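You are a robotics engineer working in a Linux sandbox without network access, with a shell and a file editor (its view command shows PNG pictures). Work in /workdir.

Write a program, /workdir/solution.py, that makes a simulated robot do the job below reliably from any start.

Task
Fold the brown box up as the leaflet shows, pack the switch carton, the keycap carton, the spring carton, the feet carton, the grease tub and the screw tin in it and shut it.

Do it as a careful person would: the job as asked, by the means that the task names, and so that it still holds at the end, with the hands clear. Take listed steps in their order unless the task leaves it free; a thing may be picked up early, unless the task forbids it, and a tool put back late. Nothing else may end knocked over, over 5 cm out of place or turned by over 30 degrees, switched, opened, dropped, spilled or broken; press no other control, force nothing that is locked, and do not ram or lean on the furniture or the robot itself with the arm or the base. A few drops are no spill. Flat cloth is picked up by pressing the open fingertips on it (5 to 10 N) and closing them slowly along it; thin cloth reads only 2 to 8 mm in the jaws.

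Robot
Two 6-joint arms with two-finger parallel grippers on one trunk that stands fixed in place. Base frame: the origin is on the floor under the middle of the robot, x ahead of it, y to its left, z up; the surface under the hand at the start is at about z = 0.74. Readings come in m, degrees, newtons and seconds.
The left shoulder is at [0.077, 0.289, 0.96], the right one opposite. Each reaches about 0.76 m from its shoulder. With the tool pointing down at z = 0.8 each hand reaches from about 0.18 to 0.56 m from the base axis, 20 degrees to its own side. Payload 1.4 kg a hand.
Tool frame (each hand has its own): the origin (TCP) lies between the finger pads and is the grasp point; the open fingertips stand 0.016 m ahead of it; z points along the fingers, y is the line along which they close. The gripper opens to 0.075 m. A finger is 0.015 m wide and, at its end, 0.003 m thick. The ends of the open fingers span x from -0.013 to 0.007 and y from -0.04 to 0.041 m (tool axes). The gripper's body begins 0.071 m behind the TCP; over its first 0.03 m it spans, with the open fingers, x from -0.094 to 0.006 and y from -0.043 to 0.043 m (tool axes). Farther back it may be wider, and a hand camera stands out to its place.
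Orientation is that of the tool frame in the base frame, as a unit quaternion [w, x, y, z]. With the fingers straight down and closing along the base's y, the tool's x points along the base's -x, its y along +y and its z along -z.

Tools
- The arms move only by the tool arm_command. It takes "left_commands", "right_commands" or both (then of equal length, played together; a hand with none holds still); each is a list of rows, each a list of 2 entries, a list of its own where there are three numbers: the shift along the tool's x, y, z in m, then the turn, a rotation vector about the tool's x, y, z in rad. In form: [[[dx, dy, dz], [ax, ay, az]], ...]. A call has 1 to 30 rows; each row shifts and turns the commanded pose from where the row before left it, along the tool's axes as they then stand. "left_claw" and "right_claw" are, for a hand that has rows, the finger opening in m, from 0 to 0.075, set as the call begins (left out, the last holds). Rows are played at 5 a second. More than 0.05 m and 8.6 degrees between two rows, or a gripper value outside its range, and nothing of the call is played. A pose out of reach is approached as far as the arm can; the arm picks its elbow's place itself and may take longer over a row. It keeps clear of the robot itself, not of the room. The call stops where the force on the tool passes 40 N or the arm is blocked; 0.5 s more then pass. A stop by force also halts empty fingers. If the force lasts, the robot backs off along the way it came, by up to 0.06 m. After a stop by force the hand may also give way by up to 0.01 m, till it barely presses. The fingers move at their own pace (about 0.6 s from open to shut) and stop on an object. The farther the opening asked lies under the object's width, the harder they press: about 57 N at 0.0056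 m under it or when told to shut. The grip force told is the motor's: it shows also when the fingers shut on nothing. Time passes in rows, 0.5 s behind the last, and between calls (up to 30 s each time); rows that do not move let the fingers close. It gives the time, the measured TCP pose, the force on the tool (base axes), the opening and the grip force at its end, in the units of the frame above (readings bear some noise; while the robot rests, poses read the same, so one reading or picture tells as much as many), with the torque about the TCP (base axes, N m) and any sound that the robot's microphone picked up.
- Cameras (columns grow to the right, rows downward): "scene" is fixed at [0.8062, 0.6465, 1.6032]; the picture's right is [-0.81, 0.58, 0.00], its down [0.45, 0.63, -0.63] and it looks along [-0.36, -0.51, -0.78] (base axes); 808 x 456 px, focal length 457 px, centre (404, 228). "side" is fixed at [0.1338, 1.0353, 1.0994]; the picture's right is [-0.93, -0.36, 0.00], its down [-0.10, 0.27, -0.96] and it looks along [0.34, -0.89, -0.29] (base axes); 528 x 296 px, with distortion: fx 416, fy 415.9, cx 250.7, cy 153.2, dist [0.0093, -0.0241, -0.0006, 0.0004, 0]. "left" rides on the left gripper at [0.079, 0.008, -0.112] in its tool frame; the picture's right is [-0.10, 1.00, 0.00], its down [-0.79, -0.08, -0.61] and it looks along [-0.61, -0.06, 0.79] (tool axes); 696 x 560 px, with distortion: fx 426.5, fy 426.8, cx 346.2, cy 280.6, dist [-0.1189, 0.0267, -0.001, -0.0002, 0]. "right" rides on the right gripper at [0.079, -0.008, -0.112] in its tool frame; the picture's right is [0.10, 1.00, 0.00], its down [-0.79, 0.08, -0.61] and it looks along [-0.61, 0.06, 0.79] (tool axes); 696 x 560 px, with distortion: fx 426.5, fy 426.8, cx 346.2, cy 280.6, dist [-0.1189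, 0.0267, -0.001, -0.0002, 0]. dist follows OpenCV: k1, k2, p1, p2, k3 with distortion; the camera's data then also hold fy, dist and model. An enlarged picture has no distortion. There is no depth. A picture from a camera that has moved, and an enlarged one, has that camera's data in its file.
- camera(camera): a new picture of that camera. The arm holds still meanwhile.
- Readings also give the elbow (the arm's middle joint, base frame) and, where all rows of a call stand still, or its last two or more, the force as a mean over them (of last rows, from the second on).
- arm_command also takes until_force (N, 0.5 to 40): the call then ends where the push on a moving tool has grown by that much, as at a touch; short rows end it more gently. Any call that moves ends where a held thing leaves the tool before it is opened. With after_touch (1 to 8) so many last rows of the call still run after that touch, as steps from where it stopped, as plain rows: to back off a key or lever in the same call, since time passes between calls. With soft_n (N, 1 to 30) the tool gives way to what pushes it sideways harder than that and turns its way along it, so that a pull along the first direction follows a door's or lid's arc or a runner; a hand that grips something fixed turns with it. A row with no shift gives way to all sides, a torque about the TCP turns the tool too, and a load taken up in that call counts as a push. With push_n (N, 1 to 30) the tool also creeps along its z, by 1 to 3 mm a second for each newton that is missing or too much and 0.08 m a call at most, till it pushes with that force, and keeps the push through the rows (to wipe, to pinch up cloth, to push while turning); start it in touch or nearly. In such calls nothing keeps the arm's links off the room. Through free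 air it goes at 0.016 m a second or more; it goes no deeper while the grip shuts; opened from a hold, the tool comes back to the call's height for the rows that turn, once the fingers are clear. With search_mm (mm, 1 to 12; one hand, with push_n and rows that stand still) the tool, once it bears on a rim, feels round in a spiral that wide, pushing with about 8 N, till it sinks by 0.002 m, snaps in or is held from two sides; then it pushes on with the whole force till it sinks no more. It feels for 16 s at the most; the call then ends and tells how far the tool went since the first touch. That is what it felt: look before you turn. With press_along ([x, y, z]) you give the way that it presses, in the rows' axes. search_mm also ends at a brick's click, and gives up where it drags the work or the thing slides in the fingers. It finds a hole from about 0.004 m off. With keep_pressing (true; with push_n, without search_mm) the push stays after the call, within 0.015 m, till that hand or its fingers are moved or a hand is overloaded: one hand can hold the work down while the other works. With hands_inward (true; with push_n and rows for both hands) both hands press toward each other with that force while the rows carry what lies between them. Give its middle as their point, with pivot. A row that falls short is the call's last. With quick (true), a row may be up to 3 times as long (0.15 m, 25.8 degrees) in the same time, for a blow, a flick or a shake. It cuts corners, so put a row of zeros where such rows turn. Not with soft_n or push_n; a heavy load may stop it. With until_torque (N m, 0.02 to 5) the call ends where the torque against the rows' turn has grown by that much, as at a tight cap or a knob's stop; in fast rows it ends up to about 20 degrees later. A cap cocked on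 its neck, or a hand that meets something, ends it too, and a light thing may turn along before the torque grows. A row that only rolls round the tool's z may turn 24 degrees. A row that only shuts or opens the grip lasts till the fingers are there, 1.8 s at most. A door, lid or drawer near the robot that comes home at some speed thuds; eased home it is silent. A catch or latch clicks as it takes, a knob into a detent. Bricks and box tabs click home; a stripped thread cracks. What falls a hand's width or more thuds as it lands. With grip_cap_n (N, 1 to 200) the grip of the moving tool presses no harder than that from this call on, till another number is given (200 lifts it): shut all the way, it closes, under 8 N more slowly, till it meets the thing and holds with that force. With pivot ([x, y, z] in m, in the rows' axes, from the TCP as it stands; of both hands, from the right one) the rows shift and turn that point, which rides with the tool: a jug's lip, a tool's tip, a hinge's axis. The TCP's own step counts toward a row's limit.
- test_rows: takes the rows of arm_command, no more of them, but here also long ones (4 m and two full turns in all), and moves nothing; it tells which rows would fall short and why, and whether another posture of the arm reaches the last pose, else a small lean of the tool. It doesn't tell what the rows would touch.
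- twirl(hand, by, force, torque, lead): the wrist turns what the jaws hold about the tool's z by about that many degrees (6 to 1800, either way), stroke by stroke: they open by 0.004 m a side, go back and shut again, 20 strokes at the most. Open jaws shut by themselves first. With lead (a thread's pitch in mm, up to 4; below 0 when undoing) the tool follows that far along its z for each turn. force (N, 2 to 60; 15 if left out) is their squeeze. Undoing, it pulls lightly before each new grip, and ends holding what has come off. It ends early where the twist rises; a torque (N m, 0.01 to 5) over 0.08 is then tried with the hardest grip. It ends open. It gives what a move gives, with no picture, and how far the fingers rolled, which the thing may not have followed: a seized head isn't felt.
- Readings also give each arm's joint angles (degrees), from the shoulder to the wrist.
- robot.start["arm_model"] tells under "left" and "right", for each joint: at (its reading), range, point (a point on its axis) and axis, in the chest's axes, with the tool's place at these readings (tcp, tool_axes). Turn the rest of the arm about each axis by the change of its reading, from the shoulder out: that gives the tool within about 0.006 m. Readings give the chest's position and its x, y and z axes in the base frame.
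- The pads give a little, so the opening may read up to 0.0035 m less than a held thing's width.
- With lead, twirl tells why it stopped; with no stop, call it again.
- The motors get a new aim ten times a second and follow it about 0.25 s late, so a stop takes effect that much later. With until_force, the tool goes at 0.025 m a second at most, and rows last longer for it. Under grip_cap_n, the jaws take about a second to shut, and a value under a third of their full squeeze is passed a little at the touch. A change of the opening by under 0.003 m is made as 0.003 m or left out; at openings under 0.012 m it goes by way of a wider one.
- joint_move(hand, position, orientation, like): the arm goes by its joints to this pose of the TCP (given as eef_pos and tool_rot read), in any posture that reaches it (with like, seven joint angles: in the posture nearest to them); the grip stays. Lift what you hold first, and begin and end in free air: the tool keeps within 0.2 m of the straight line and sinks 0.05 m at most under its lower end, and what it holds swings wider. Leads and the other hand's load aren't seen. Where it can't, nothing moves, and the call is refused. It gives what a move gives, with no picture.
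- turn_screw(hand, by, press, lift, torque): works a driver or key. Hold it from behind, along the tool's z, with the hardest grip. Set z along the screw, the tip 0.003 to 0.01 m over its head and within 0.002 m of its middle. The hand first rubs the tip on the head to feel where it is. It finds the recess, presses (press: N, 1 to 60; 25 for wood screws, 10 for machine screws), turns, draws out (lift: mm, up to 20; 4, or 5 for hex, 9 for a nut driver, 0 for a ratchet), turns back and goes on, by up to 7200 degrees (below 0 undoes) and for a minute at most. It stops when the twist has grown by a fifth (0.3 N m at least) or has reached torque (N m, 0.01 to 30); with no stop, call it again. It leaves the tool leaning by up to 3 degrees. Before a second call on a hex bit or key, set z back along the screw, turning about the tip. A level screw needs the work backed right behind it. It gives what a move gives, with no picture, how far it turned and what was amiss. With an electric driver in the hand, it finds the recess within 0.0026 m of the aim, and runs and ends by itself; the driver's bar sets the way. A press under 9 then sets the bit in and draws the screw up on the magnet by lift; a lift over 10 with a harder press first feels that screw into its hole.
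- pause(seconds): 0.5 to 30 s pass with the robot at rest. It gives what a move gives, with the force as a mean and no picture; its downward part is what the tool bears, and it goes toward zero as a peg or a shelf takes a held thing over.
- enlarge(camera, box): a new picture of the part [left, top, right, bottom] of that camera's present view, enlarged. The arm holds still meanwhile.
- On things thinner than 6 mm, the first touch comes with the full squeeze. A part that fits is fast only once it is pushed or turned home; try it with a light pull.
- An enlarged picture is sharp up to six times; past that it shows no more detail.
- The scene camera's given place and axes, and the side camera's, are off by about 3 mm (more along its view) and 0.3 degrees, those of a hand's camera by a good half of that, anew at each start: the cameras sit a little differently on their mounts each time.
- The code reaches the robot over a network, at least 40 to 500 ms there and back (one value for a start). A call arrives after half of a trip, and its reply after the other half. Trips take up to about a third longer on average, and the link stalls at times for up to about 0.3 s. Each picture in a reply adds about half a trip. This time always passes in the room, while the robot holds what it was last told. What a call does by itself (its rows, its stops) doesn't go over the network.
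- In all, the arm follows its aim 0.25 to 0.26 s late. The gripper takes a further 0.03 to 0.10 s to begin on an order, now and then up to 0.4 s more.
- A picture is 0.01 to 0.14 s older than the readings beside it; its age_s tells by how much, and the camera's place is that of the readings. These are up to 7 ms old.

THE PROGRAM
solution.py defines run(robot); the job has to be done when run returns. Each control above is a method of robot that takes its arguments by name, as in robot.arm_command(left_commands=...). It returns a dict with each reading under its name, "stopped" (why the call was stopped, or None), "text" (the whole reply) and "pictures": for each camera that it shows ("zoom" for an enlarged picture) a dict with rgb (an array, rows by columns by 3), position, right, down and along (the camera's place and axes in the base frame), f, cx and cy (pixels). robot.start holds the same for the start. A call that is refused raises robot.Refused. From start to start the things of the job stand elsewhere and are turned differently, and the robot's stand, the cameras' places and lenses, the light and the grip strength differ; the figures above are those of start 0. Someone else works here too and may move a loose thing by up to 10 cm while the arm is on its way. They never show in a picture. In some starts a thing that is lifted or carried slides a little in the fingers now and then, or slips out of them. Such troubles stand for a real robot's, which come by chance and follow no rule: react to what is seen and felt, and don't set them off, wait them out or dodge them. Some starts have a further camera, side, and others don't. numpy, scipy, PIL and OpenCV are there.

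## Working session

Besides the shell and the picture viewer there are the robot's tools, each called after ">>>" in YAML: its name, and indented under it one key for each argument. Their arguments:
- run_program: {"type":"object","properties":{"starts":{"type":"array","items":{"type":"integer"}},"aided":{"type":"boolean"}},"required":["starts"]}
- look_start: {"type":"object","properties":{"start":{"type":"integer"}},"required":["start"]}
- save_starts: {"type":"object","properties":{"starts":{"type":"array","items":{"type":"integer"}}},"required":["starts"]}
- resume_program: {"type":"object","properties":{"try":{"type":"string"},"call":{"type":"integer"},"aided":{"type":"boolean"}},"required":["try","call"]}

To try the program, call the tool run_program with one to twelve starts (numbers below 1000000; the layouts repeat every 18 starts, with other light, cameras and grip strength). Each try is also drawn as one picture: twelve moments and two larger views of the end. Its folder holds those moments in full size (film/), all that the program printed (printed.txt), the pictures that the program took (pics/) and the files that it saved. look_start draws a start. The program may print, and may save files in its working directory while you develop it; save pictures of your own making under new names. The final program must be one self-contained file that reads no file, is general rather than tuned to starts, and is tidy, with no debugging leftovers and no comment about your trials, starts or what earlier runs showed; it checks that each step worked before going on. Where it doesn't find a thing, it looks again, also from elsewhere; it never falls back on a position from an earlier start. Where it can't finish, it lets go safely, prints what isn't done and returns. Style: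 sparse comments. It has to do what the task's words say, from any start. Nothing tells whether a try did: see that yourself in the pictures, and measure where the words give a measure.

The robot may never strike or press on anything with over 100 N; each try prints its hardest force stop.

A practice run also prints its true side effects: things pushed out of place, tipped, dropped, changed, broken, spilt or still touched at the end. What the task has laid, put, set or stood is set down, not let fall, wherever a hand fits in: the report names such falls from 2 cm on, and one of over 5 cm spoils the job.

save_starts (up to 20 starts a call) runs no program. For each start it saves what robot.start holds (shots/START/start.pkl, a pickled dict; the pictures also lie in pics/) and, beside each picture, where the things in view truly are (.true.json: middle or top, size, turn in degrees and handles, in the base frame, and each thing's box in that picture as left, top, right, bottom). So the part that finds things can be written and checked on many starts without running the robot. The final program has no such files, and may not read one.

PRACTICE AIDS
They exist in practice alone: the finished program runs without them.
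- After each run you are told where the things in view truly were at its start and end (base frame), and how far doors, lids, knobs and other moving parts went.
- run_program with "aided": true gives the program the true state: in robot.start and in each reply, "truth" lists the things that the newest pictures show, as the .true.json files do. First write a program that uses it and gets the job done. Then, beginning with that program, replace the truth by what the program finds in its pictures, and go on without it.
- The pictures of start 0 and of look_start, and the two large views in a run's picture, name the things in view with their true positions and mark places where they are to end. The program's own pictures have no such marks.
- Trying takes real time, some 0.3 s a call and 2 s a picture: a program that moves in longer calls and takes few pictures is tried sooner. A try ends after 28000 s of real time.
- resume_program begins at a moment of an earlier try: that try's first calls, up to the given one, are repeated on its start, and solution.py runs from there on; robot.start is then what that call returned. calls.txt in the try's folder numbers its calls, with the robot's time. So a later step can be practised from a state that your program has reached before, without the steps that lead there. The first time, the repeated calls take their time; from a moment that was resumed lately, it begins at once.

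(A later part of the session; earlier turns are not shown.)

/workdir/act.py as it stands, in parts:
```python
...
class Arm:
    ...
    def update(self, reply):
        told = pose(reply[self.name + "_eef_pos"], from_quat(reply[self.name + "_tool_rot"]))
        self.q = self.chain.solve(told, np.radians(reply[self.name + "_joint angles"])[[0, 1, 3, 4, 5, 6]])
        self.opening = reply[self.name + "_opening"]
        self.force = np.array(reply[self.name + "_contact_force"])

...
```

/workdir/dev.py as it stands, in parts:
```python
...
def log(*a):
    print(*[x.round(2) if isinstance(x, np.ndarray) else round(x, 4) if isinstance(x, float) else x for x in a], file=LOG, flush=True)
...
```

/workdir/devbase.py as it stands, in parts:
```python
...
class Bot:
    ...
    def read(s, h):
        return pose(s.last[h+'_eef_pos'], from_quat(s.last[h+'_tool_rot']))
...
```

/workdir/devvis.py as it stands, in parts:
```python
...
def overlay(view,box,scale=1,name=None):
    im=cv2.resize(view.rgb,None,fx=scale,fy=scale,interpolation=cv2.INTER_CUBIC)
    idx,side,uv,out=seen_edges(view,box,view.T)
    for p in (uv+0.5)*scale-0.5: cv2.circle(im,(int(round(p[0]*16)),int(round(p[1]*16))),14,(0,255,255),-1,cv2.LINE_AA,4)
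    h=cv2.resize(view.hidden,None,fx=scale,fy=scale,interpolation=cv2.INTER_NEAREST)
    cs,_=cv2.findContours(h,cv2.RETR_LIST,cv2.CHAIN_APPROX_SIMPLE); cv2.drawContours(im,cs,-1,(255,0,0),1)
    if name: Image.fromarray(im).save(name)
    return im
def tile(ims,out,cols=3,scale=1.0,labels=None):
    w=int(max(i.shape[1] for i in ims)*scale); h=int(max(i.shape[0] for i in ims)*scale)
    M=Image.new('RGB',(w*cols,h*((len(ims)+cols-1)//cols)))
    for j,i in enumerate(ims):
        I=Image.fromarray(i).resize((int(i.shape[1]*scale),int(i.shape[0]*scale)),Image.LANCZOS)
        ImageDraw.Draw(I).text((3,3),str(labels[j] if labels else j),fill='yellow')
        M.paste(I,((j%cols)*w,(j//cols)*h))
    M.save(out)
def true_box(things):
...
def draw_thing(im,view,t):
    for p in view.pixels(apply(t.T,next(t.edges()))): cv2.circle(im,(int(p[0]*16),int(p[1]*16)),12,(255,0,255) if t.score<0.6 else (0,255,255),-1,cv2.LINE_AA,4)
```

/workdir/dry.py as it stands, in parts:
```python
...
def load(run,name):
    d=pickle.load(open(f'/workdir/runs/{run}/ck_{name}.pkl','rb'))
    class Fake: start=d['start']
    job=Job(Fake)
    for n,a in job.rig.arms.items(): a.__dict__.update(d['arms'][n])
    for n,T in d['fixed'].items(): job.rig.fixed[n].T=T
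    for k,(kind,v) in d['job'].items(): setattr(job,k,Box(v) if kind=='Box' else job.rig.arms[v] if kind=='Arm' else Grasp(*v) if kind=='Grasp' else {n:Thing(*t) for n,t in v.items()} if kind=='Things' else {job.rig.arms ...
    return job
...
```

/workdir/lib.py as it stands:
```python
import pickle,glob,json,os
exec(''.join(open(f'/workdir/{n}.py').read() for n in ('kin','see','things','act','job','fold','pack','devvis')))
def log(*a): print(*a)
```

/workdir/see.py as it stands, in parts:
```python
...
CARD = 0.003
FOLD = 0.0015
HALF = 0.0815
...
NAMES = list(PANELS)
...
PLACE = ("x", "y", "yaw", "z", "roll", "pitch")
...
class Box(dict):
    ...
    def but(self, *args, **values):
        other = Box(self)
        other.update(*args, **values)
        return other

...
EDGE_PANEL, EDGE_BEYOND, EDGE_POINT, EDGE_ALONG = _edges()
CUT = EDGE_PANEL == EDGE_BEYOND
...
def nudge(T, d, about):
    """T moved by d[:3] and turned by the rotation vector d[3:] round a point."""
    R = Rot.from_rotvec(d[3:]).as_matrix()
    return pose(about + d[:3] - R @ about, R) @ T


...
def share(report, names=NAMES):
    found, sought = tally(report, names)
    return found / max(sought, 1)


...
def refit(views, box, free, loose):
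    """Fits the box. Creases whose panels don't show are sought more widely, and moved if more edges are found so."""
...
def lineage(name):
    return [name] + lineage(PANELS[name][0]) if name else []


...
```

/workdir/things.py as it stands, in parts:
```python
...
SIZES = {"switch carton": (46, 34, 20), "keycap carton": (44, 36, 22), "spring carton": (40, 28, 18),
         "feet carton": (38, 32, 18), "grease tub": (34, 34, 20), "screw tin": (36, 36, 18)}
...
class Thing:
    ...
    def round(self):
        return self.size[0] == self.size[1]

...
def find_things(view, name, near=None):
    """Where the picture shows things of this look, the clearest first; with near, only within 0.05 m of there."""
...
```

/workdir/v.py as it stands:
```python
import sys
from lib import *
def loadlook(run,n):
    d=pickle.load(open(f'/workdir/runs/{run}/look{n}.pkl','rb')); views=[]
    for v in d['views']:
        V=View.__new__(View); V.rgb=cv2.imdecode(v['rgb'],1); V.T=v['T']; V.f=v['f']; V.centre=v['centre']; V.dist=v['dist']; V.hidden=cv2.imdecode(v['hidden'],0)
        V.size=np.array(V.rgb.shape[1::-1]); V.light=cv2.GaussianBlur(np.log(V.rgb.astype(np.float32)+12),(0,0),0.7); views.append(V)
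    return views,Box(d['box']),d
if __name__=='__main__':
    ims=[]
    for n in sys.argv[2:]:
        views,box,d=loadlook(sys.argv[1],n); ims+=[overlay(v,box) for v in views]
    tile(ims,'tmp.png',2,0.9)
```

```bash
cd /workdir && sed -i 's/^FOLD = 0.0015/FOLD = 0.001/' see.py && cat > bench2.py <<'EOF'
import sys,glob,os,time
from v import *
import multiprocessing as mp, lib
lib.log=lambda *a:None
MODE=sys.argv[1]
if MODE=='old':
    _f=lib.facing_edges
    def only(box,eye):
        r=_f(box,eye); m=CUT[r[0]]; return tuple(x[m] for x in r)
    lib.facing_edges=only
def cases():
    out=[]
    for run in ['084_start29','084_start30','084_start31','084_start32','078_start6','078_start7','080_start9']:
        L=open(f'runs/{run}/log.txt').read().split('\n'); step=0
        for i,l in enumerate(L):
            w=l.split()
            if l.startswith('CHECKPOINT') and w[1].isdigit(): step=int(w[1])+1
            if l.startswith('TROUBLE shut'): break
            if l.startswith('look') and 'err' in l and float(w[2].split('/')[0])>0.5 and not(run=='084_start29' and step>3): out.append((run,int(w[1]),step))
    return out
def one(a):
    run,n,step,k=a
    views,ref,d=loadlook(run,n); rng=np.random.default_rng(n+k)
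    tb=true_box(d['truth'])
    free={m:2 for m in NAMES[1:] if ref[m] and not (ref[m] in (90,82,98))}
    free.update(dict(x=0.006,y=0.006,yaw=2.0),**d['free'])
    box=ref.but({m:ref[m]+rng.normal()*min(s,10)*(1.0 if m not in PLACE else 0.5) for m,s in free.items()})
    loose=[None]
    for v in views[1:]:
        about=v.T[:3,3]+0.135*v.T[:3,2]
        v.T=nudge(v.T,rng.normal(size=6)*np.r_[[0.0012]*3,[0.005]*3],about); loose.append((0.002,0.5,about))
    t=time.time(); b,rep=refit(views,box,free,loose)
    ang=[b[m]-tb[m] for m in free if m in tb.known and m not in ('rim','inner')]
    return run,n,step,1000*(b['x']-tb['x']),1000*(b['y']-tb['y']),b['yaw']-tb['yaw'],ang,share(rep),time.time()-t
if __name__=='__main__':
    C=[c+(k,) for c in cases() for k in range(1)]
    with mp.Pool(2) as p: R=p.map(one,C,4)
    pickle.dump(R,open(f'b_{MODE}.pkl','wb'))
    E=np.array([r[3:6] for r in R]); runs=np.array([r[0] for r in R]); st=np.array([r[2] for r in R])
    for r in set(runs): E[runs==r]-=np.median(E[(runs==r)&(st<=2)],0)
    for name,m in (('1-2',st<=2),('3-4',(st==3)|(st==4)),('5-6',(st==5)|(st==6)),('7-',st>=7)):
        d=np.hypot(E[m,0],E[m,1]); A=np.abs(np.concatenate([r[6] for r,k in zip(R,m) if k]))
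        print(name,m.sum(),'xy 50/90/max',np.percentile(d,[50,90,100]).round(1),'>4mm',(d>4).sum(),'yaw',np.percentile(np.abs(E[m,2]),[50,90,100]).round(1),'angles',np.percentile(A,[50,90,98]).round(1),'>6',(A>6).sum(),'share',np.percentile([r[7] for r,k in zip(R,m) if k],[2,50]).round(2),'t',np.mean([r[8] for r,k in zip(R,m) if k]).round(2))
EOF
export OMP_NUM_THREADS=1 OPENBLAS_NUM_THREADS=1; time python3 bench2.py old; python3 bench2.py new
```

```text
1-2 163 xy 50/90/max [ 0.4  1.3 32.4] >4mm 8 yaw [0.1 0.3 2.2] angles [ 0.9  4.8 16.2] >6 52 share [0.49 0.73] t 0.53
3-4 97 xy 50/90/max [ 1.5  5.7 37.3] >4mm 16 yaw [0.2 0.5 0.8] angles [1.7 5.9 9.5] >6 34 share [0.37 0.67] t 0.81
5-6 53 xy 50/90/max [ 1.8  5.4 14.7] >4mm 14 yaw [0.2 0.7 1.5] angles [ 2.3  7.9 13.3] >6 14 share [0.5  0.61] t 0.85
7- 51 xy 50/90/max [1.5 3.5 8.8] >4mm 5 yaw [0.2 0.4 0.9] angles [ 2.4  6.1 11.1] >6 12 share [0.48 0.6 ] t 0.93
1-2 163 xy 50/90/max [ 0.4  1.3 32.5] >4mm 7 yaw [0.1 0.2 2.3] angles [ 1.   5.  15.1] >6 50 share [0.49 0.71] t 0.53
3-4 97 xy 50/90/max [ 1.2  4.8 38.4] >4mm 13 yaw [0.2 0.4 0.8] angles [ 1.8  6.2 10.4] >6 40 share [0.37 0.65] t 0.92
5-6 53 xy 50/90/max [1.7 3.8 6.3] >4mm 5 yaw [0.2 0.7 0.9] angles [ 2.   7.8 27. ] >6 11 share [0.48 0.61] t 0.93
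7- 51 xy 50/90/max [2.1 3.1 3.9] >4mm 0 yaw [0.1 0.3 0.5] angles [ 2.4  7.9 14.2] >6 17 share [0.45 0.58] t 0.82
real	2m14.395s
user	4m19.063s
sys	0m0.685s
```

```bash
cd /workdir && cat > t62.py <<'EOF'
from v import *
import lib
R=pickle.load(open('b_new.pkl','rb')); O=pickle.load(open('b_old.pkl','rb'))
for r,o in zip(R,O):
    if r[2]>=3 and max(np.abs(r[6]),default=0)>10: print(r[0],r[1],r[2],np.round(r[6]),np.round(o[6]))
ims=[]
for run,n,prior in (('084_start31',813,dict(back=90,lid=90,tuck=90)),('084_start31',827,dict(back=29,lid=55,tuck=86)),('084_start30',821,dict(back=90,lid=90,tuck=90)),('084_start30',834,dict(back=91,lid=73,tuck=91))):
    views,ref,d=loadlook(run,n); tb=true_box(d['truth'])
    free={m:2 for m in NAMES[1:] if ref[m] and not (ref[m] in (90,82,98))}
    free.update(dict(x=0.006,y=0.006,yaw=2.0),**d['free'])
    box=ref.but(prior); loose=[None]
    if n==827: box['y']+=0.0134
    for v in views[1:]:
        about=v.T[:3,3]+0.135*v.T[:3,2]; loose.append((0.002,0.5,about))
    b,rep=refit(views,box,free,loose)
    print(run,n,round(1000*(b['x']-tb['x'])),round(1000*(b['y']-tb['y'])),{k:(round(b[k]),round(tb[k])) for k in ('back','lid','tuck')},[round(share(r),2) for r in rep])
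    ims+=[overlay(v,b) for v in views[:1]+views[-1:]]
tile(ims,'tmp.png',4,0.55)
EOF
python3 t62.py
```

```text
084_start29 366 3 [27.  1.  2. -4.  2.  1.] [ 3. -0.  1. -4.  3.  1.]
084_start30 637 10 [ 5. 32.] [5. 0.]
084_start31 399 3 [ 3. 10. -1.] [ 4. 10. -1.]
084_start31 576 7 [11.  3.  3.] [11.  3.  3.]
084_start31 619 9 [11.  0. 11.] [11.  6.  4.]
084_start32 523 5 [-1. 28.] [-1. 29.]
078_start6 326 3 [-7. -6. -9. -3. 11.] [-7. -6. -9. -4. 11.]
078_start6 492 4 [-16.] [-1.]
078_start6 512 4 [10.] [10.]
078_start6 539 5 [-1. 16.] [-2.  3.]
078_start6 586 5 [  8. -32.] [ 8. -6.]
078_start6 629 7 [11.] [11.]
078_start6 664 8 [ 2.  0. 13.] [2. 4. 6.]
078_start6 736 11 [-29.] [2.]
078_start7 302 3 [ 1.  4. -6. 29. -3. 15.  3.] [-1.  1. -8.  1. -3.  7.  5.]
080_start9 319 3 [37. -3.  3.  6.  0.] [-11.  -3.   2.   4.  -0.]
astray ['near back ear', 'far back ear'] [226.2827 449.    ] [222.2773 451.    ]
084_start31 813 -2 -5 {'back': (56, 0), 'lid': (44, 0), 'tuck': (88, 57)} [np.float64(0.42), np.float64(0.57)]
084_start31 827 -2 -6 {'back': (48, 0), 'lid': (55, 51), 'tuck': (54, 57)} [np.float64(0.65), np.float64(0.58), np.float64(0.5)]
astray ['near wing'] [224.1538 362.    ] [239.1328 377.    ]
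084_start30 821 9 0 {'back': (90, 88), 'lid': (91, 0), 'tuck': (90, 0)} [np.float64(0.67), np.float64(0.59)]
astray ['near wing'] [328.8934 608.    ] [304.2554 505.    ]
084_start30 834 9 -6 {'back': (88, 88), 'lid': (93, 0), 'tuck': (68, 87)} [np.float64(0.6), np.float64(0.48), np.float64(0.53)]
```

View /workdir/tmp.png

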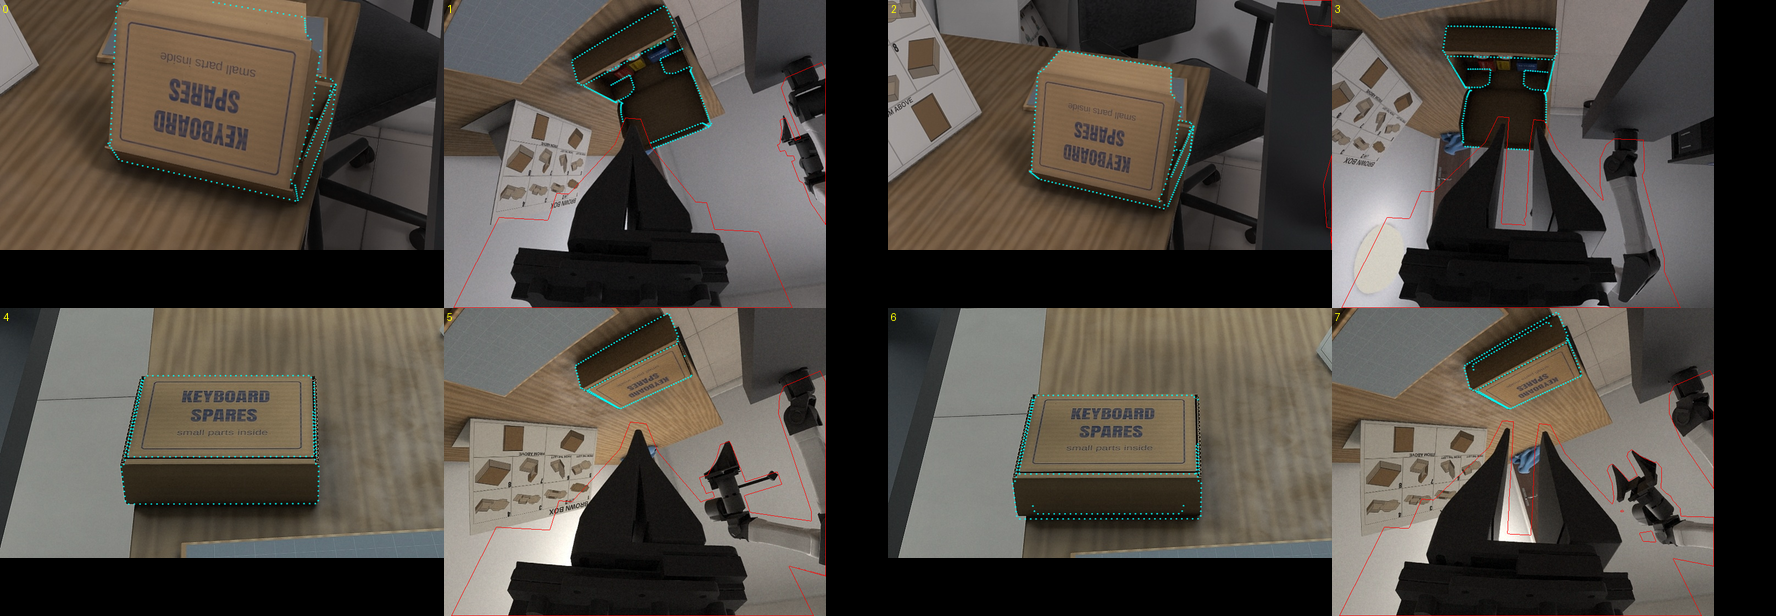

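```bash
cd /workdir && sed -n 341,357p fold.py; cat > t63.py <<'EOF'
import sys; sys.argv=['x','new']
from bench2 import *
lib.log=print
for run,n in (('084_start29',366),('084_start30',637),('078_start6',492),('078_start6',586),('078_start6',736),('078_start7',302),('080_start9',319)):
    views,ref,d=loadlook(run,n); tb=true_box(d['truth'])
    free={m:2 for m in NAMES[1:] if ref[m] and not (ref[m] in (90,82,98))}
    free.update(dict(x=0.006,y=0.006,yaw=2.0),**d['free'])
    r=one((run,n,0,0))
    print(run,n,d['free'],[(m,round(tb[m]),round(a)) for m,a in zip([m for m in free if m in tb.known and m not in ('rim','inner')],r[6]) if abs(a)>8])
EOF
python3 t63.py
```

```text
    def bend(self, name, grasps, least, angles, aheads=(0,), yields=(), **more):
        """Bends a standing panel far over, so that it springs back to least degrees or more."""
        for _ in range(4):
            rest = self.box[name]
            if rest >= least:
                break
            plans = [(angles[0] - to, [self.box.but(yields if a > 125 else (), **{name: a}) for a in np.linspace(max(rest, aheads[-1]), to, 5)])
                     for to in angles]
            arm, plan = self.pinch(grasps, plans, aheads, [self.left], **more)
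            self.overbend(arm, name, plan[-1][name], rest)
            self.release(arm)
            self.look(arm, **{name: 8})
        if self.box[name] < least - 4:
            raise Trouble(f"the {name} won't stay folded")
        self.locked.add(name)

    def ears(self):
084_start29 366 {'front': 8, 'rim': 3, 'inner': 8} [('front', 49, 27)]
astray ['near back ear'] [103.2911 242.    ] [139.8777 243.    ]
084_start30 637 {} [('near back ear', 89, 32)]
astray ['back', 'lid', 'tuck', 'near back ear', 'far back ear'] [ 73.0647 319.    ] [ 84.074 203.   ]
078_start6 492 {'tuck': 3} [('tuck', 1, -16)]
078_start6 586 {'far wing': 8} [('far wing', 95, -32)]
astray ['near back ear', 'near wing', 'far back ear'] [167.7016 280.    ] [180.9097 265.    ]
078_start6 736 {} [('far back ear', 89, -29)]
astray ['near', 'near back ear', 'far front ear'] [141.0469 273.    ] [191.095 270.   ]
078_start7 302 {'roll': 3, 'pitch': 2, 'z': 0.004, 'front': 2, 'back': 3} [('near', 90, 29), ('near back ear', 89, 15)]
astray ['front', 'inner', 'back', 'lid', 'far back ear'] [141.9446 446.    ] [176.0817 295.    ]
080_start9 319 {'inner': 3} [('front', 0, 37)]
```

```bash
cd /workdir && python3 - <<'EOF'
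s=open('bench2.py').read()
s=s.replace("def cases():","""if MODE=='lid':
    _f=lib.facing_edges
    FAM=np.array(['back' in lineage(n) for n in NAMES])
    def only(box,eye):
        r=_f(box,eye); m=CUT[r[0]]|FAM[EDGE_PANEL[r[0]]]; return tuple(x[m] for x in r)
    lib.facing_edges=only
def cases():""")
s=s.replace("if ref[m] and not (ref[m] in (90,82,98))}","if ref[m] and not (ref[m] in (90,82,98)) and not (step>2 and 'ear' in m.split()) and not (step>5 and 'wing' in m)}")
s=s.replace("for k in range(1)]","for k in range(3) if c[2]>=3]").replace("runs==r)&(st<=2)]","runs==r)&(st<=4)]").replace("('1-2',st<=2),('3-4',(st==3)|(st==4))","('3',st==3),('4',st==4)")
s=s.replace("'>6',(A>6).sum()","'>6',(A>6).sum(),'>12',(A>12).sum()")
open('bench2.py','w').write(s)
EOF
export OMP_NUM_THREADS=1 OPENBLAS_NUM_THREADS=1; (for m in old new lid; do echo $m; python3 bench2.py $m; done) > o1.txt 2>&1; cat o1.txt
```

```text
old
3 207 xy 50/90/max [ 0.9  5.1 20. ] >4mm 23 yaw [0.1 0.4 1.2] angles [ 1.2  5.  12.5] >6 37 >12 11 share [0.4  0.68] t 0.48
4 84 xy 50/90/max [ 1.8  9.6 31.3] >4mm 29 yaw [0.3 0.7 1. ] angles [2.9 7.2 8.8] >6 6 >12 0 share [0.26 0.61] t 0.54
5-6 159 xy 50/90/max [ 2.   5.4 12.9] >4mm 31 yaw [0.2 0.7 1.7] angles [ 1.9  8.9 25.1] >6 26 >12 7 share [0.42 0.6 ] t 0.68
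7- 153 xy 50/90/max [1.5 3.8 6.4] >4mm 12 yaw [0.1 0.5 1.1] angles [ 2.7  8.2 11.2] >6 21 >12 0 share [0.45 0.57] t 0.36
new
3 207 xy 50/90/max [ 0.8  2.7 19.9] >4mm 18 yaw [0.1 0.3 1.4] angles [ 1.1  5.1 16.5] >6 39 >12 15 share [0.4  0.66] t 0.5
4 84 xy 50/90/max [ 1.5  6.9 29.6] >4mm 25 yaw [0.2 0.6 0.9] angles [2.4 4.3 8.7] >6 2 >12 0 share [0.23 0.62] t 0.53
5-6 159 xy 50/90/max [ 1.2  3.7 14.9] >4mm 15 yaw [0.2 0.6 1.1] angles [ 2.   8.1 18.7] >6 26 >12 6 share [0.47 0.6 ] t 0.69
7- 153 xy 50/90/max [1.1 3.1 8.1] >4mm 5 yaw [0.2 0.4 1. ] angles [ 2.7  7.8 11.2] >6 18 >12 0 share [0.44 0.57] t 0.32
lid
3 207 xy 50/90/max [ 0.9  5.1 20. ] >4mm 23 yaw [0.1 0.4 1.2] angles [ 1.2  5.  12.5] >6 37 >12 11 share [0.4  0.68] t 0.37
4 84 xy 50/90/max [ 1.8  9.6 31.3] >4mm 30 yaw [0.3 0.7 1. ] angles [2.9 7.2 8.8] >6 6 >12 0 share [0.26 0.61] t 0.43
5-6 159 xy 50/90/max [ 1.9  5.6 14.7] >4mm 25 yaw [0.2 0.6 2.3] angles [ 1.9  8.8 27.9] >6 22 >12 10 share [0.46 0.61] t 0.49
7- 153 xy 50/90/max [1.4 3.3 4.7] >4mm 3 yaw [0.1 0.4 0.9] angles [ 2.6  7.8 11.2] >6 18 >12 0 share [0.42 0.58] t 0.26
```

```bash
cd /workdir; grep -h "TEXT" runs/07[5-9]*/log.txt runs/08*/log.txt | sed -E 's/TEXT [0-9]+//; s/[0-9]+\.[0-9]+/N/g' | sort | uniq -c | sort -rn | cut -c1-190 | head -20; for r in runs/078* runs/080* runs/084*; do echo $r $(grep -h "tab y" $r/log.txt | sed -E 's/ +f ([0-9.]+) r ([0-9.]+) i ([0-9.]+).*clicks ([0-9]+)/r\2:c\4/' | tr '\n' ' '); done; sed -n 66,74p fold.py; cat p2.py; sed -n 1,56p things.py
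```

```text
     11     heard: click, click
      3     stopped in row 1 (right hand): the held thing left the tool; the commanded pose is now the measured one
      2     stopped in row 8 (left hand): the held thing left the tool; the commanded pose is now the measured one
      1     stopped in row 8 (right hand): the held thing left the tool; the commanded pose is now the measured one
      1     right hand out of reach, approached as far as the arm can: row 2 (row 2: the arm would meet the other arm; short by N m and N degrees)
      1     left hand out of reach, approached as far as the arm can: row 9 (row 9: the arm would meet the robot's body; short by N m and N degrees)
      1     left hand out of reach, approached as far as the arm can: row 7 (row 7: the arm would meet the robot's body; short by N m and N degrees)
      1     left hand out of reach, approached as far as the arm can: row 3 (row 3: the arm would meet the robot's body; short by N m and N degrees)
runs/078_start4 r74.2:c0 r80.6:c2 r88.9:c2
runs/078_start5
runs/078_start6 r67.2:c0 r80.4:c2 r87.9:c2
runs/078_start7 r71.0:c0 r80.4:c2 r88.8:c2
runs/080_start10 r68.2:c0 r81.0:c2 r88.3:c2
runs/080_start5 r69.5:c0 r81.4:c2 r89.0:c2
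runs/080_start8
runs/080_start9 r66.9:c0 r80.5:c2 r87.6:c2
runs/084_start29
runs/084_start30 r68.2:c0 r80.8:c2 r88.1:c2
runs/084_start31 r68.8:c0 r80.8:c2 r89.3:c2
runs/084_start32 r61.9:c0 r80.6:c2 r87.0:c2
                                           astride(degrees, self.flip * self.slant, self.flip), TIP + EZ * back / 1000)


def wall_grasps(name):
    r, inset = (22, 3.5) if name == "front" else (33, 0.0)
    return [(0.1 * abs(slant) + 0.03 * abs(along), Grasp(name, r, along, slant, flip, inset))
            for along in (0, -25, 25, -45, 45) for slant in (0, 10, -10, 20, -20, 30, -30) for flip in (1, -1)]


import re
def sub(fn, old, new, count=1):
    s = open(fn).read()
    assert s.count(old) >= 1, (fn, old[:60])
    assert count != 1 or s.count(old) == 1, (fn, 'many', old[:60])
    open(fn, 'w').write(s.replace(old, new))
def redef(fn, name, new):
    s = open(fn).read()
    m = re.search(rf'^( *)def {name}\(', s, re.M); ind = m[1]
    e = re.search(rf'\n\n(?=\n|{ind}(def |@))', s[m.start():]) 
    end = m.start() + e.start() if e else len(s.rstrip('\n'))
    open(fn, 'w').write(s[:m.start()] + new.strip('\n') + s[end:])


# ---------------------------------------------------------------- the things to pack

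SIZES = {"switch carton": (46, 34, 20), "keycap carton": (44, 36, 22), "spring carton": (40, 28, 18),
         "feet carton": (38, 32, 18), "grease tub": (34, 34, 20), "screw tin": (36, 36, 18)}
ROUND = ("grease tub", "screw tin")
RING = np.array([rot(EZ, degrees) @ EX for degrees in range(0, 360, 10)])
BOARD = 0.012
PITCH = 0.002
GROUND = np.stack(np.meshgrid(np.arange(0.25, 0.68, PITCH), np.arange(-0.45, 0.32, PITCH), [TABLE + 0.024], indexing="ij"), -1)[:, :, 0]


class Thing:
    def __init__(self, name, T, size=None, score=0.0):
        self.name, self.T, self.score = name, T, score
        self.size = np.array(SIZES[name]) / 1000 if size is None else size

    @property
    def middle(self):
        return self.T[:3, 3]

    @property
    def top(self):
        return self.middle + EZ * self.size[2] / 2

    @property
    def round(self):
        return self.size[0] == self.size[1]

    def width(self, turn):
        """How wide it is in a hand that is turned that far from its length."""
        return self.size[1 if self.round else 1 - turn % 180 // 90]

    def at(self, T):
        return Thing(self.name, T, self.size, self.score)

    def gap(self, points):
        p = apply(inv(self.T), points)
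        out = np.c_[np.hypot(p[:, 0], p[:, 1]), np.abs(p[:, 2])] - self.size[1:] / 2 if self.round else np.abs(p) - self.size / 2
        return (np.linalg.norm(np.maximum(out, 0), axis=1) + np.minimum(out.max(1), 0)).min()

    def edges(self):
        """Samples of the edges in its own frame: point, direction, and the normals of both faces that meet there."""
        half, out = self.size / 2, []
        if self.round:
            out = [(d * half[0] + EZ * half[2], np.cross(EZ, d), EZ, -EZ) for d in RING]
        else:
            for a, b in itertools.product((EX, -EX, EY, -EY), (EY, -EY, EZ, -EZ)):
                along = np.cross(a, b)
                if along.any() and not (b[1] and a[1]):
                    n = round(abs(along @ self.size) / 0.004)
                    out += [((a + b + along * (2 * k + 1 - n) / n) * half, along, a, b) for k in range(n)]
        return map(np.array, zip(*out))
```

```bash
cd /workdir && grep -h "^things" runs/084_start30/log.txt | cut -c1-170; sed -n '681,688p' runs/084_start30/calls.txt; python3 - <<'EOF'
from v import *
ims=[]
for f in ('look681','things701'):
    d=pickle.load(open(f'runs/084_start30/{f}.pkl','rb'))
    ims+=[cv2.imdecode(v['rgb'],1) for v in d['views']]
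    print([(t['name'],t['centre'],t.get('tilt'),t.get('yaw')) for t in d['truth'] if t['name'] in SIZES])
tile(ims,'tmp.png',3,0.8)
EOF
sed -n 57,135p things.py
```

```text
things 565   swi L 0.83 [6, -5, 0] -1 key L 0.92 [4, -4, 0] -1 spr L 0.94 [2, -5, 0] 9 fee L 0.81 [6, -4, 0] -1 gre L 1.25 [4, -5, 0] scr L 1.26 [3, -3, 0]
things 567 switch carton  swi L 1.05 [6, -5, 0] -1
things 587 switch carton  swi P 1.12 [9, 3, -2] -2
things 589 keycap carton  key L 0.92 [4, -8, 0] -1
things 606 keycap carton  key P 1.09 [9, 2, -2] -1
things 608 spring carton  spr L 0.82 [0, -5, 0] -1
things 628 spring carton  spr P 0.97 [29, -1, -2] -1
things 630 feet carton  fee L 1.05 [5, -7, 0] -1
things 645 feet carton  fee P 1.15 [11, -1, -2] 0
things 647 grease tub  gre L 1.21 [9, -5, 0]
things 667 grease tub  gre P 1.26 [12, 1, -2]
things 669 screw tin  scr L 1.04 [2, -6, 0]
things 701   swi P 1.12 [10, 4, -2] -2 key P 1.09 [9, 2, -2] -1 spr P 0.97 [29, -12, -2] 0 fee P 1.15 [11, 0, -2] 0 gre P 1.26 [12, 2, -2] scr P 1.14 [3, -7, -11]
681 1365.2 s camera
682 1366.7 s arm_command
683 1368.3 s arm_command
684 1369.4 s arm_command
685 1370.9 s arm_command
686 1374.6 s arm_command
687 1374.7 s enlarge
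688 1376.2 s arm_command
[('switch carton', [0.415, 0.137, 0.753], 0, -93.0), ('keycap carton', [0.326, 0.137, 0.754], 0, 176.0), ('spring carton', [0.372, 0.139, 0.752], 0, -94.0), ('feet carton', [0.313, 0.097, 0.752], 0, -95.0), ('grease tub', [0.413, 0.089, 0.753], 0, -92.0), ('screw tin', [0.37, 0.103, 0.832], 1, -49.0)]
[('switch carton', [0.415, 0.137, 0.753], 0, -93.0), ('keycap carton', [0.326, 0.137, 0.754], 0, 176.0), ('spring carton', [0.372, 0.149, 0.752], 0, -95.0), ('feet carton', [0.313, 0.097, 0.752], 0, -95.0), ('grease tub', [0.413, 0.089, 0.753], 0, -92.0), ('screw tin', [0.366, 0.116, 0.761], 43, -45.0)]
def tint(light, name):
    """About 1 where a picture has the thing's colour and 0 round it; for the round ones, how white it is."""
    r, g, b = np.moveaxis(light, -1, 0)
    return {"switch carton": (r - g - 0.8 * np.abs(g - b)) / 0.6, "keycap carton": (b - r - 0.15) / 0.5,
            "spring carton": (2 * g - b - r - 0.15 - 2 * np.maximum(g - r, 0)) / 0.55,
            "feet carton": (g - np.maximum(r, b)) / 0.25}.get(name, light.min(-1) / 0.6)


def patches(view, name):
    """The middles of patches on the table that have the thing's colour and about its size."""
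    uv = view.pixels(GROUND)
    shown, colour = view.shows(uv), tint(view.sample(view.light, uv), name)
    if name in ROUND:
        filled = np.where(shown, colour, np.median(colour[shown]) if shown.any() else 0)
        colour = colour - cv2.medianBlur((25 * filled).astype(np.uint8), 35) / 25
    mask = cv2.morphologyEx(((colour > 0.5) & shown).astype(np.uint8), cv2.MORPH_CLOSE, np.ones((3, 3)))
    _, _, stats, middles = cv2.connectedComponentsWithStats(cv2.morphologyEx(mask, cv2.MORPH_OPEN, np.ones((2, 2))))
    area = stats[:, 4] * (1000 * PITCH) ** 2
    return [GROUND[0, 0] + PITCH * np.r_[middles[i][::-1], 0] for i in np.argsort(-area)
            if i and 130 < area[i] < 3600 and stats[i, 2:4].max() * PITCH < 0.1][:6]


def circle(view, middle, radius):
    uv = view.pixels(middle + radius * RING)
    return view.sample(view.light, uv[:, None])[:, 0][view.shows(uv) | ~view.shows(uv).any()]


def footing(view, middle):
    """The height of what a thing stands on: the board's mat is grey, the table and the card are brown."""
    light = circle(view, middle - 0.018 * EZ, 0.036)
    return TABLE + (BOARD if np.mean(light[:, 0] - light[:, 2] < 0.24) > 0.4 else CARD / 2)


def outline_scores(view, maps, thing, shifts):
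    """How well the thing's edges show, for each shift of it."""
    points, along, first, second = thing.edges()
    R, points = thing.T[:3, :3], apply(thing.T, points)
    faces = np.array([((view.T[:3, 3] - points) * (normal @ R.T)).sum(1) > 0 for normal in (first, second)])
    points, along, outer = points[faces.any(0)], along[faces.any(0)] @ R.T, ~faces.all(0)[faces.any(0)]
    uv = view.pixels(points)
    tangent = view.pixels(points + 0.001 * along) - uv
    out = np.c_[-tangent[:, 1], tangent[:, 0]]
    out *= np.sign((out * (uv - view.pixels(thing.top if thing.round else thing.middle))).sum(1))[:, None]
    uv = view.pixels(points + shifts[:, None])
    score = map_score(view, maps[0], uv[:, outer], out[outer]) + map_score(view, maps[1], uv, out)
    return score / (view.shows(uv).sum(1) + 0.3 * len(points))


def find_things(view, name, near=None):
    """Where the picture shows things of this look, the clearest first; with near, only within 0.05 m of there."""
    middles = [m for m in patches(view, name) if near is None or np.linalg.norm((m - near)[:2]) < 0.05]
    if not middles:
        return []
    blur = 0.001 * view.f[0] / np.linalg.norm(middles[0] - view.T[:3, 3])
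    grey = edge_maps(view, blur)
    maps = edge_maps(view, blur, 0.6 * tint(view.light, name)), 0.7 * np.maximum(grey, np.roll(grey, 6, 0))
    shifts = np.array([(a, b, 0) for a in np.arange(-0.021, 0.022, 0.0015) for b in np.arange(-0.021, 0.022, 0.0015)])
    upright = np.array(SIZES[name]) / 1000
    shapes = [(upright, 1), (upright * [0.8, 0.8, 1], 1) if name in ROUND else (upright[[1, 2, 0]], 0.75), (upright[[0, 2, 1]], 0.75)]
    found = []
    for middle in middles:
        foot, best = footing(view, middle), Thing(name, pose(middle))
        for size, weight in shapes:
            for yaw in [0] if size[0] == size[1] else range(0, 180, 5) if best.score < 0.9 * weight else []:
                thing = Thing(name, pose([*middle[:2], foot + size[2] / 2], rot(EZ, yaw)), size)
                scores = weight * outline_scores(view, maps, thing, shifts)
                if scores.max() > best.score:
                    best = Thing(name, shifted(thing.T, shifts[scores.argmax()]), None if thing.round else size, scores.max())
        if name in ROUND:
            inside, outside = (circle(view, best.top, radius).min(1) for radius in (0.009, 0.03))
            best.score *= np.clip((np.percentile(inside, 60) - np.percentile(outside, 75)) / 0.25, 0, 1)
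        found.append(best)
    return sorted((thing for thing in found if thing.score > (0.72 if name in ROUND else 0.42)), key=lambda thing: -thing.score)


def shine(view, thing):
    """How much a round thing's rim differs from its label: little for the tub, much for the tin."""
    rim, label = (circle(view, thing.top, radius).mean(1) for radius in (0.0155, 0.011))
    return np.median(np.abs(rim - np.percentile(label, 70)))
```

View /workdir/tmp.png

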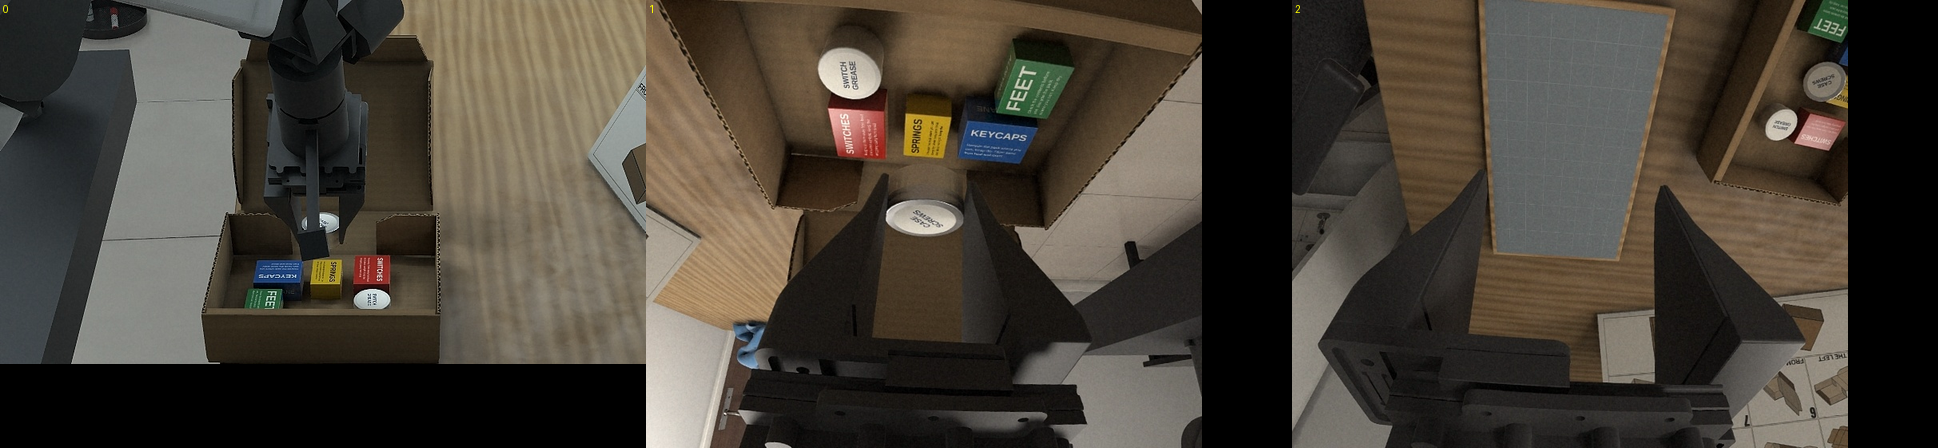

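```bash
cd /workdir && cat > t64.py <<'EOF'
from v import *
import lib
ims=[]
rows=[]
for run in sorted(glob.glob('runs/084*')+glob.glob('runs/080*')+glob.glob('runs/078*')):
    for l in open(run+'/log.txt'):
        m=re.match(r'things (\d+) (\w+ \w+) +\w+ ([LP]) ([\d.]+) \[(.*)\]',l)
        if m: rows.append((run,m[2],m[3],*eval(m[5])))
for run in sorted({r[0] for r in rows}):
    P=np.array([r[3:5] for r in rows if r[0]==run and r[2]=='P']); L=np.array([r[3:5] for r in rows if r[0]==run and r[2]=='L'])
    if len(P): g=np.median(P,0); print(run,g,'P',(P-g).astype(int).tolist(),'L',(L-g).astype(int).tolist())
for n,name in ((628,'spring carton'),(608,'spring carton'),(669,'screw tin')):
    views,box,d=loadlook('084_start30',n) if 0 else (None,None,None)
    import shutil; shutil.copy(f'runs/084_start30/things{n}.pkl','runs/084_start30/look9999.pkl')
    views,box,d=loadlook('084_start30',9999); v=views[0]
    tr=[t for t in d['truth'] if t['name']==name][0]
    f=find_things(v,name,np.array(tr['centre']))
    im=v.rgb.copy()
    for t in f: draw_thing(im,v,t); print(name,t.size,t.score,t.middle-tr['centre'])
    cs,_=cv2.findContours(v.hidden,cv2.RETR_LIST,cv2.CHAIN_APPROX_SIMPLE); cv2.drawContours(im,cs,-1,(255,0,0),1)
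    ims.append(im[:400])
tile(ims,'tmp.png',3,0.85)
EOF
python3 t64.py
```

```text
runs/078_start4 [ 3.5 -6.5] P [[0, 0], [0, 0], [1, 0], [-1, 0], [0, -1], [0, -1]] L [[-8, -3], [-8, -8], [-9, -9], [-9, -6], [-7, -9], [-7, -10]]
runs/078_start6 [-9.  -3.5] P [[-1, 1], [-1, 0], [3, -2], [0, 1], [1, -1], [0, 0]] L [[-3, -1], [-5, -5], [-5, -4], [-4, -4], [-2, -5], [-3, -5]]
runs/078_start7 [-10.  -1.] P [[-3, 4], [-1, 0], [17, 0], [1, -2], [-3, 2], [2, 0]] L [[-2, -4], [-2, -2], [-5, 1], [-2, -1], [-5, -1], [-1, 0], [-6, -1]]
runs/080_start10 [-14.5  -2. ] P [[0, 1], [1, -1], [3, 0], [-2, 0], [0, 2], [-1, 0]] L [[-5, -6], [-7, -9], [-5, -7], [-7, -8], [-6, -4], [-5, -8]]
runs/080_start5 [-14.5   6. ] P [[0, 2], [1, 0], [2, 2], [0, 0], [0, 0], [0, -1]] L [[-1, -4], [1, -5], [-1, 0], [0, -7], [-1, -1], [2, -3], [-1, -2]]
runs/080_start9 [-8.  -1.5] P [[2, 1], [0, -1], [0, 0], [-1, -1], [-2, 0], [0, 1]] L [[-3, -4], [-3, -8], [-4, -7], [-2, -7], [-5, -3], [-6, -6]]
runs/084_start29 [-12.   3.] P [[0, 0], [0, -1], [0, 0]] L [[-2, -7], [-1, -9], [-1, -3], [0, -11], [-2, -12]]
runs/084_start30 [11.  1.] P [[-2, 2], [-2, 1], [18, -2], [0, -2], [1, 0]] L [[-5, -6], [-7, -9], [-11, -6], [-6, -8], [-2, -6], [-9, -7]]
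runs/084_start31 [-1.  0.] P [[0, 1], [0, 0], [0, -1], [1, 2], [-1, 0], [1, -1]] L [[-1, -5], [0, -8], [-4, -5], [-2, -3], [2, -7], [-2, -9]]
runs/084_start32 [-1.  4.] P [[0, 1], [-1, -2], [0, 0], [-1, -1], [0, 0], [2, 0]] L [[-1, -2], [-1, -3], [-3, -2], [-1, -2], [-3, -3], [0, -2], [-1, 0]]
spring carton [0.04  0.028 0.018] 0.9843178472575352 [ 0.029  -0.0016 -0.0015]
spring carton [0.04  0.028 0.018] 0.8465266897273732 [ 0.0002 -0.0047  0.    ]
screw tin [0.036 0.036 0.018] 1.0469831156934428 [ 0.0018 -0.0062  0.    ]
```

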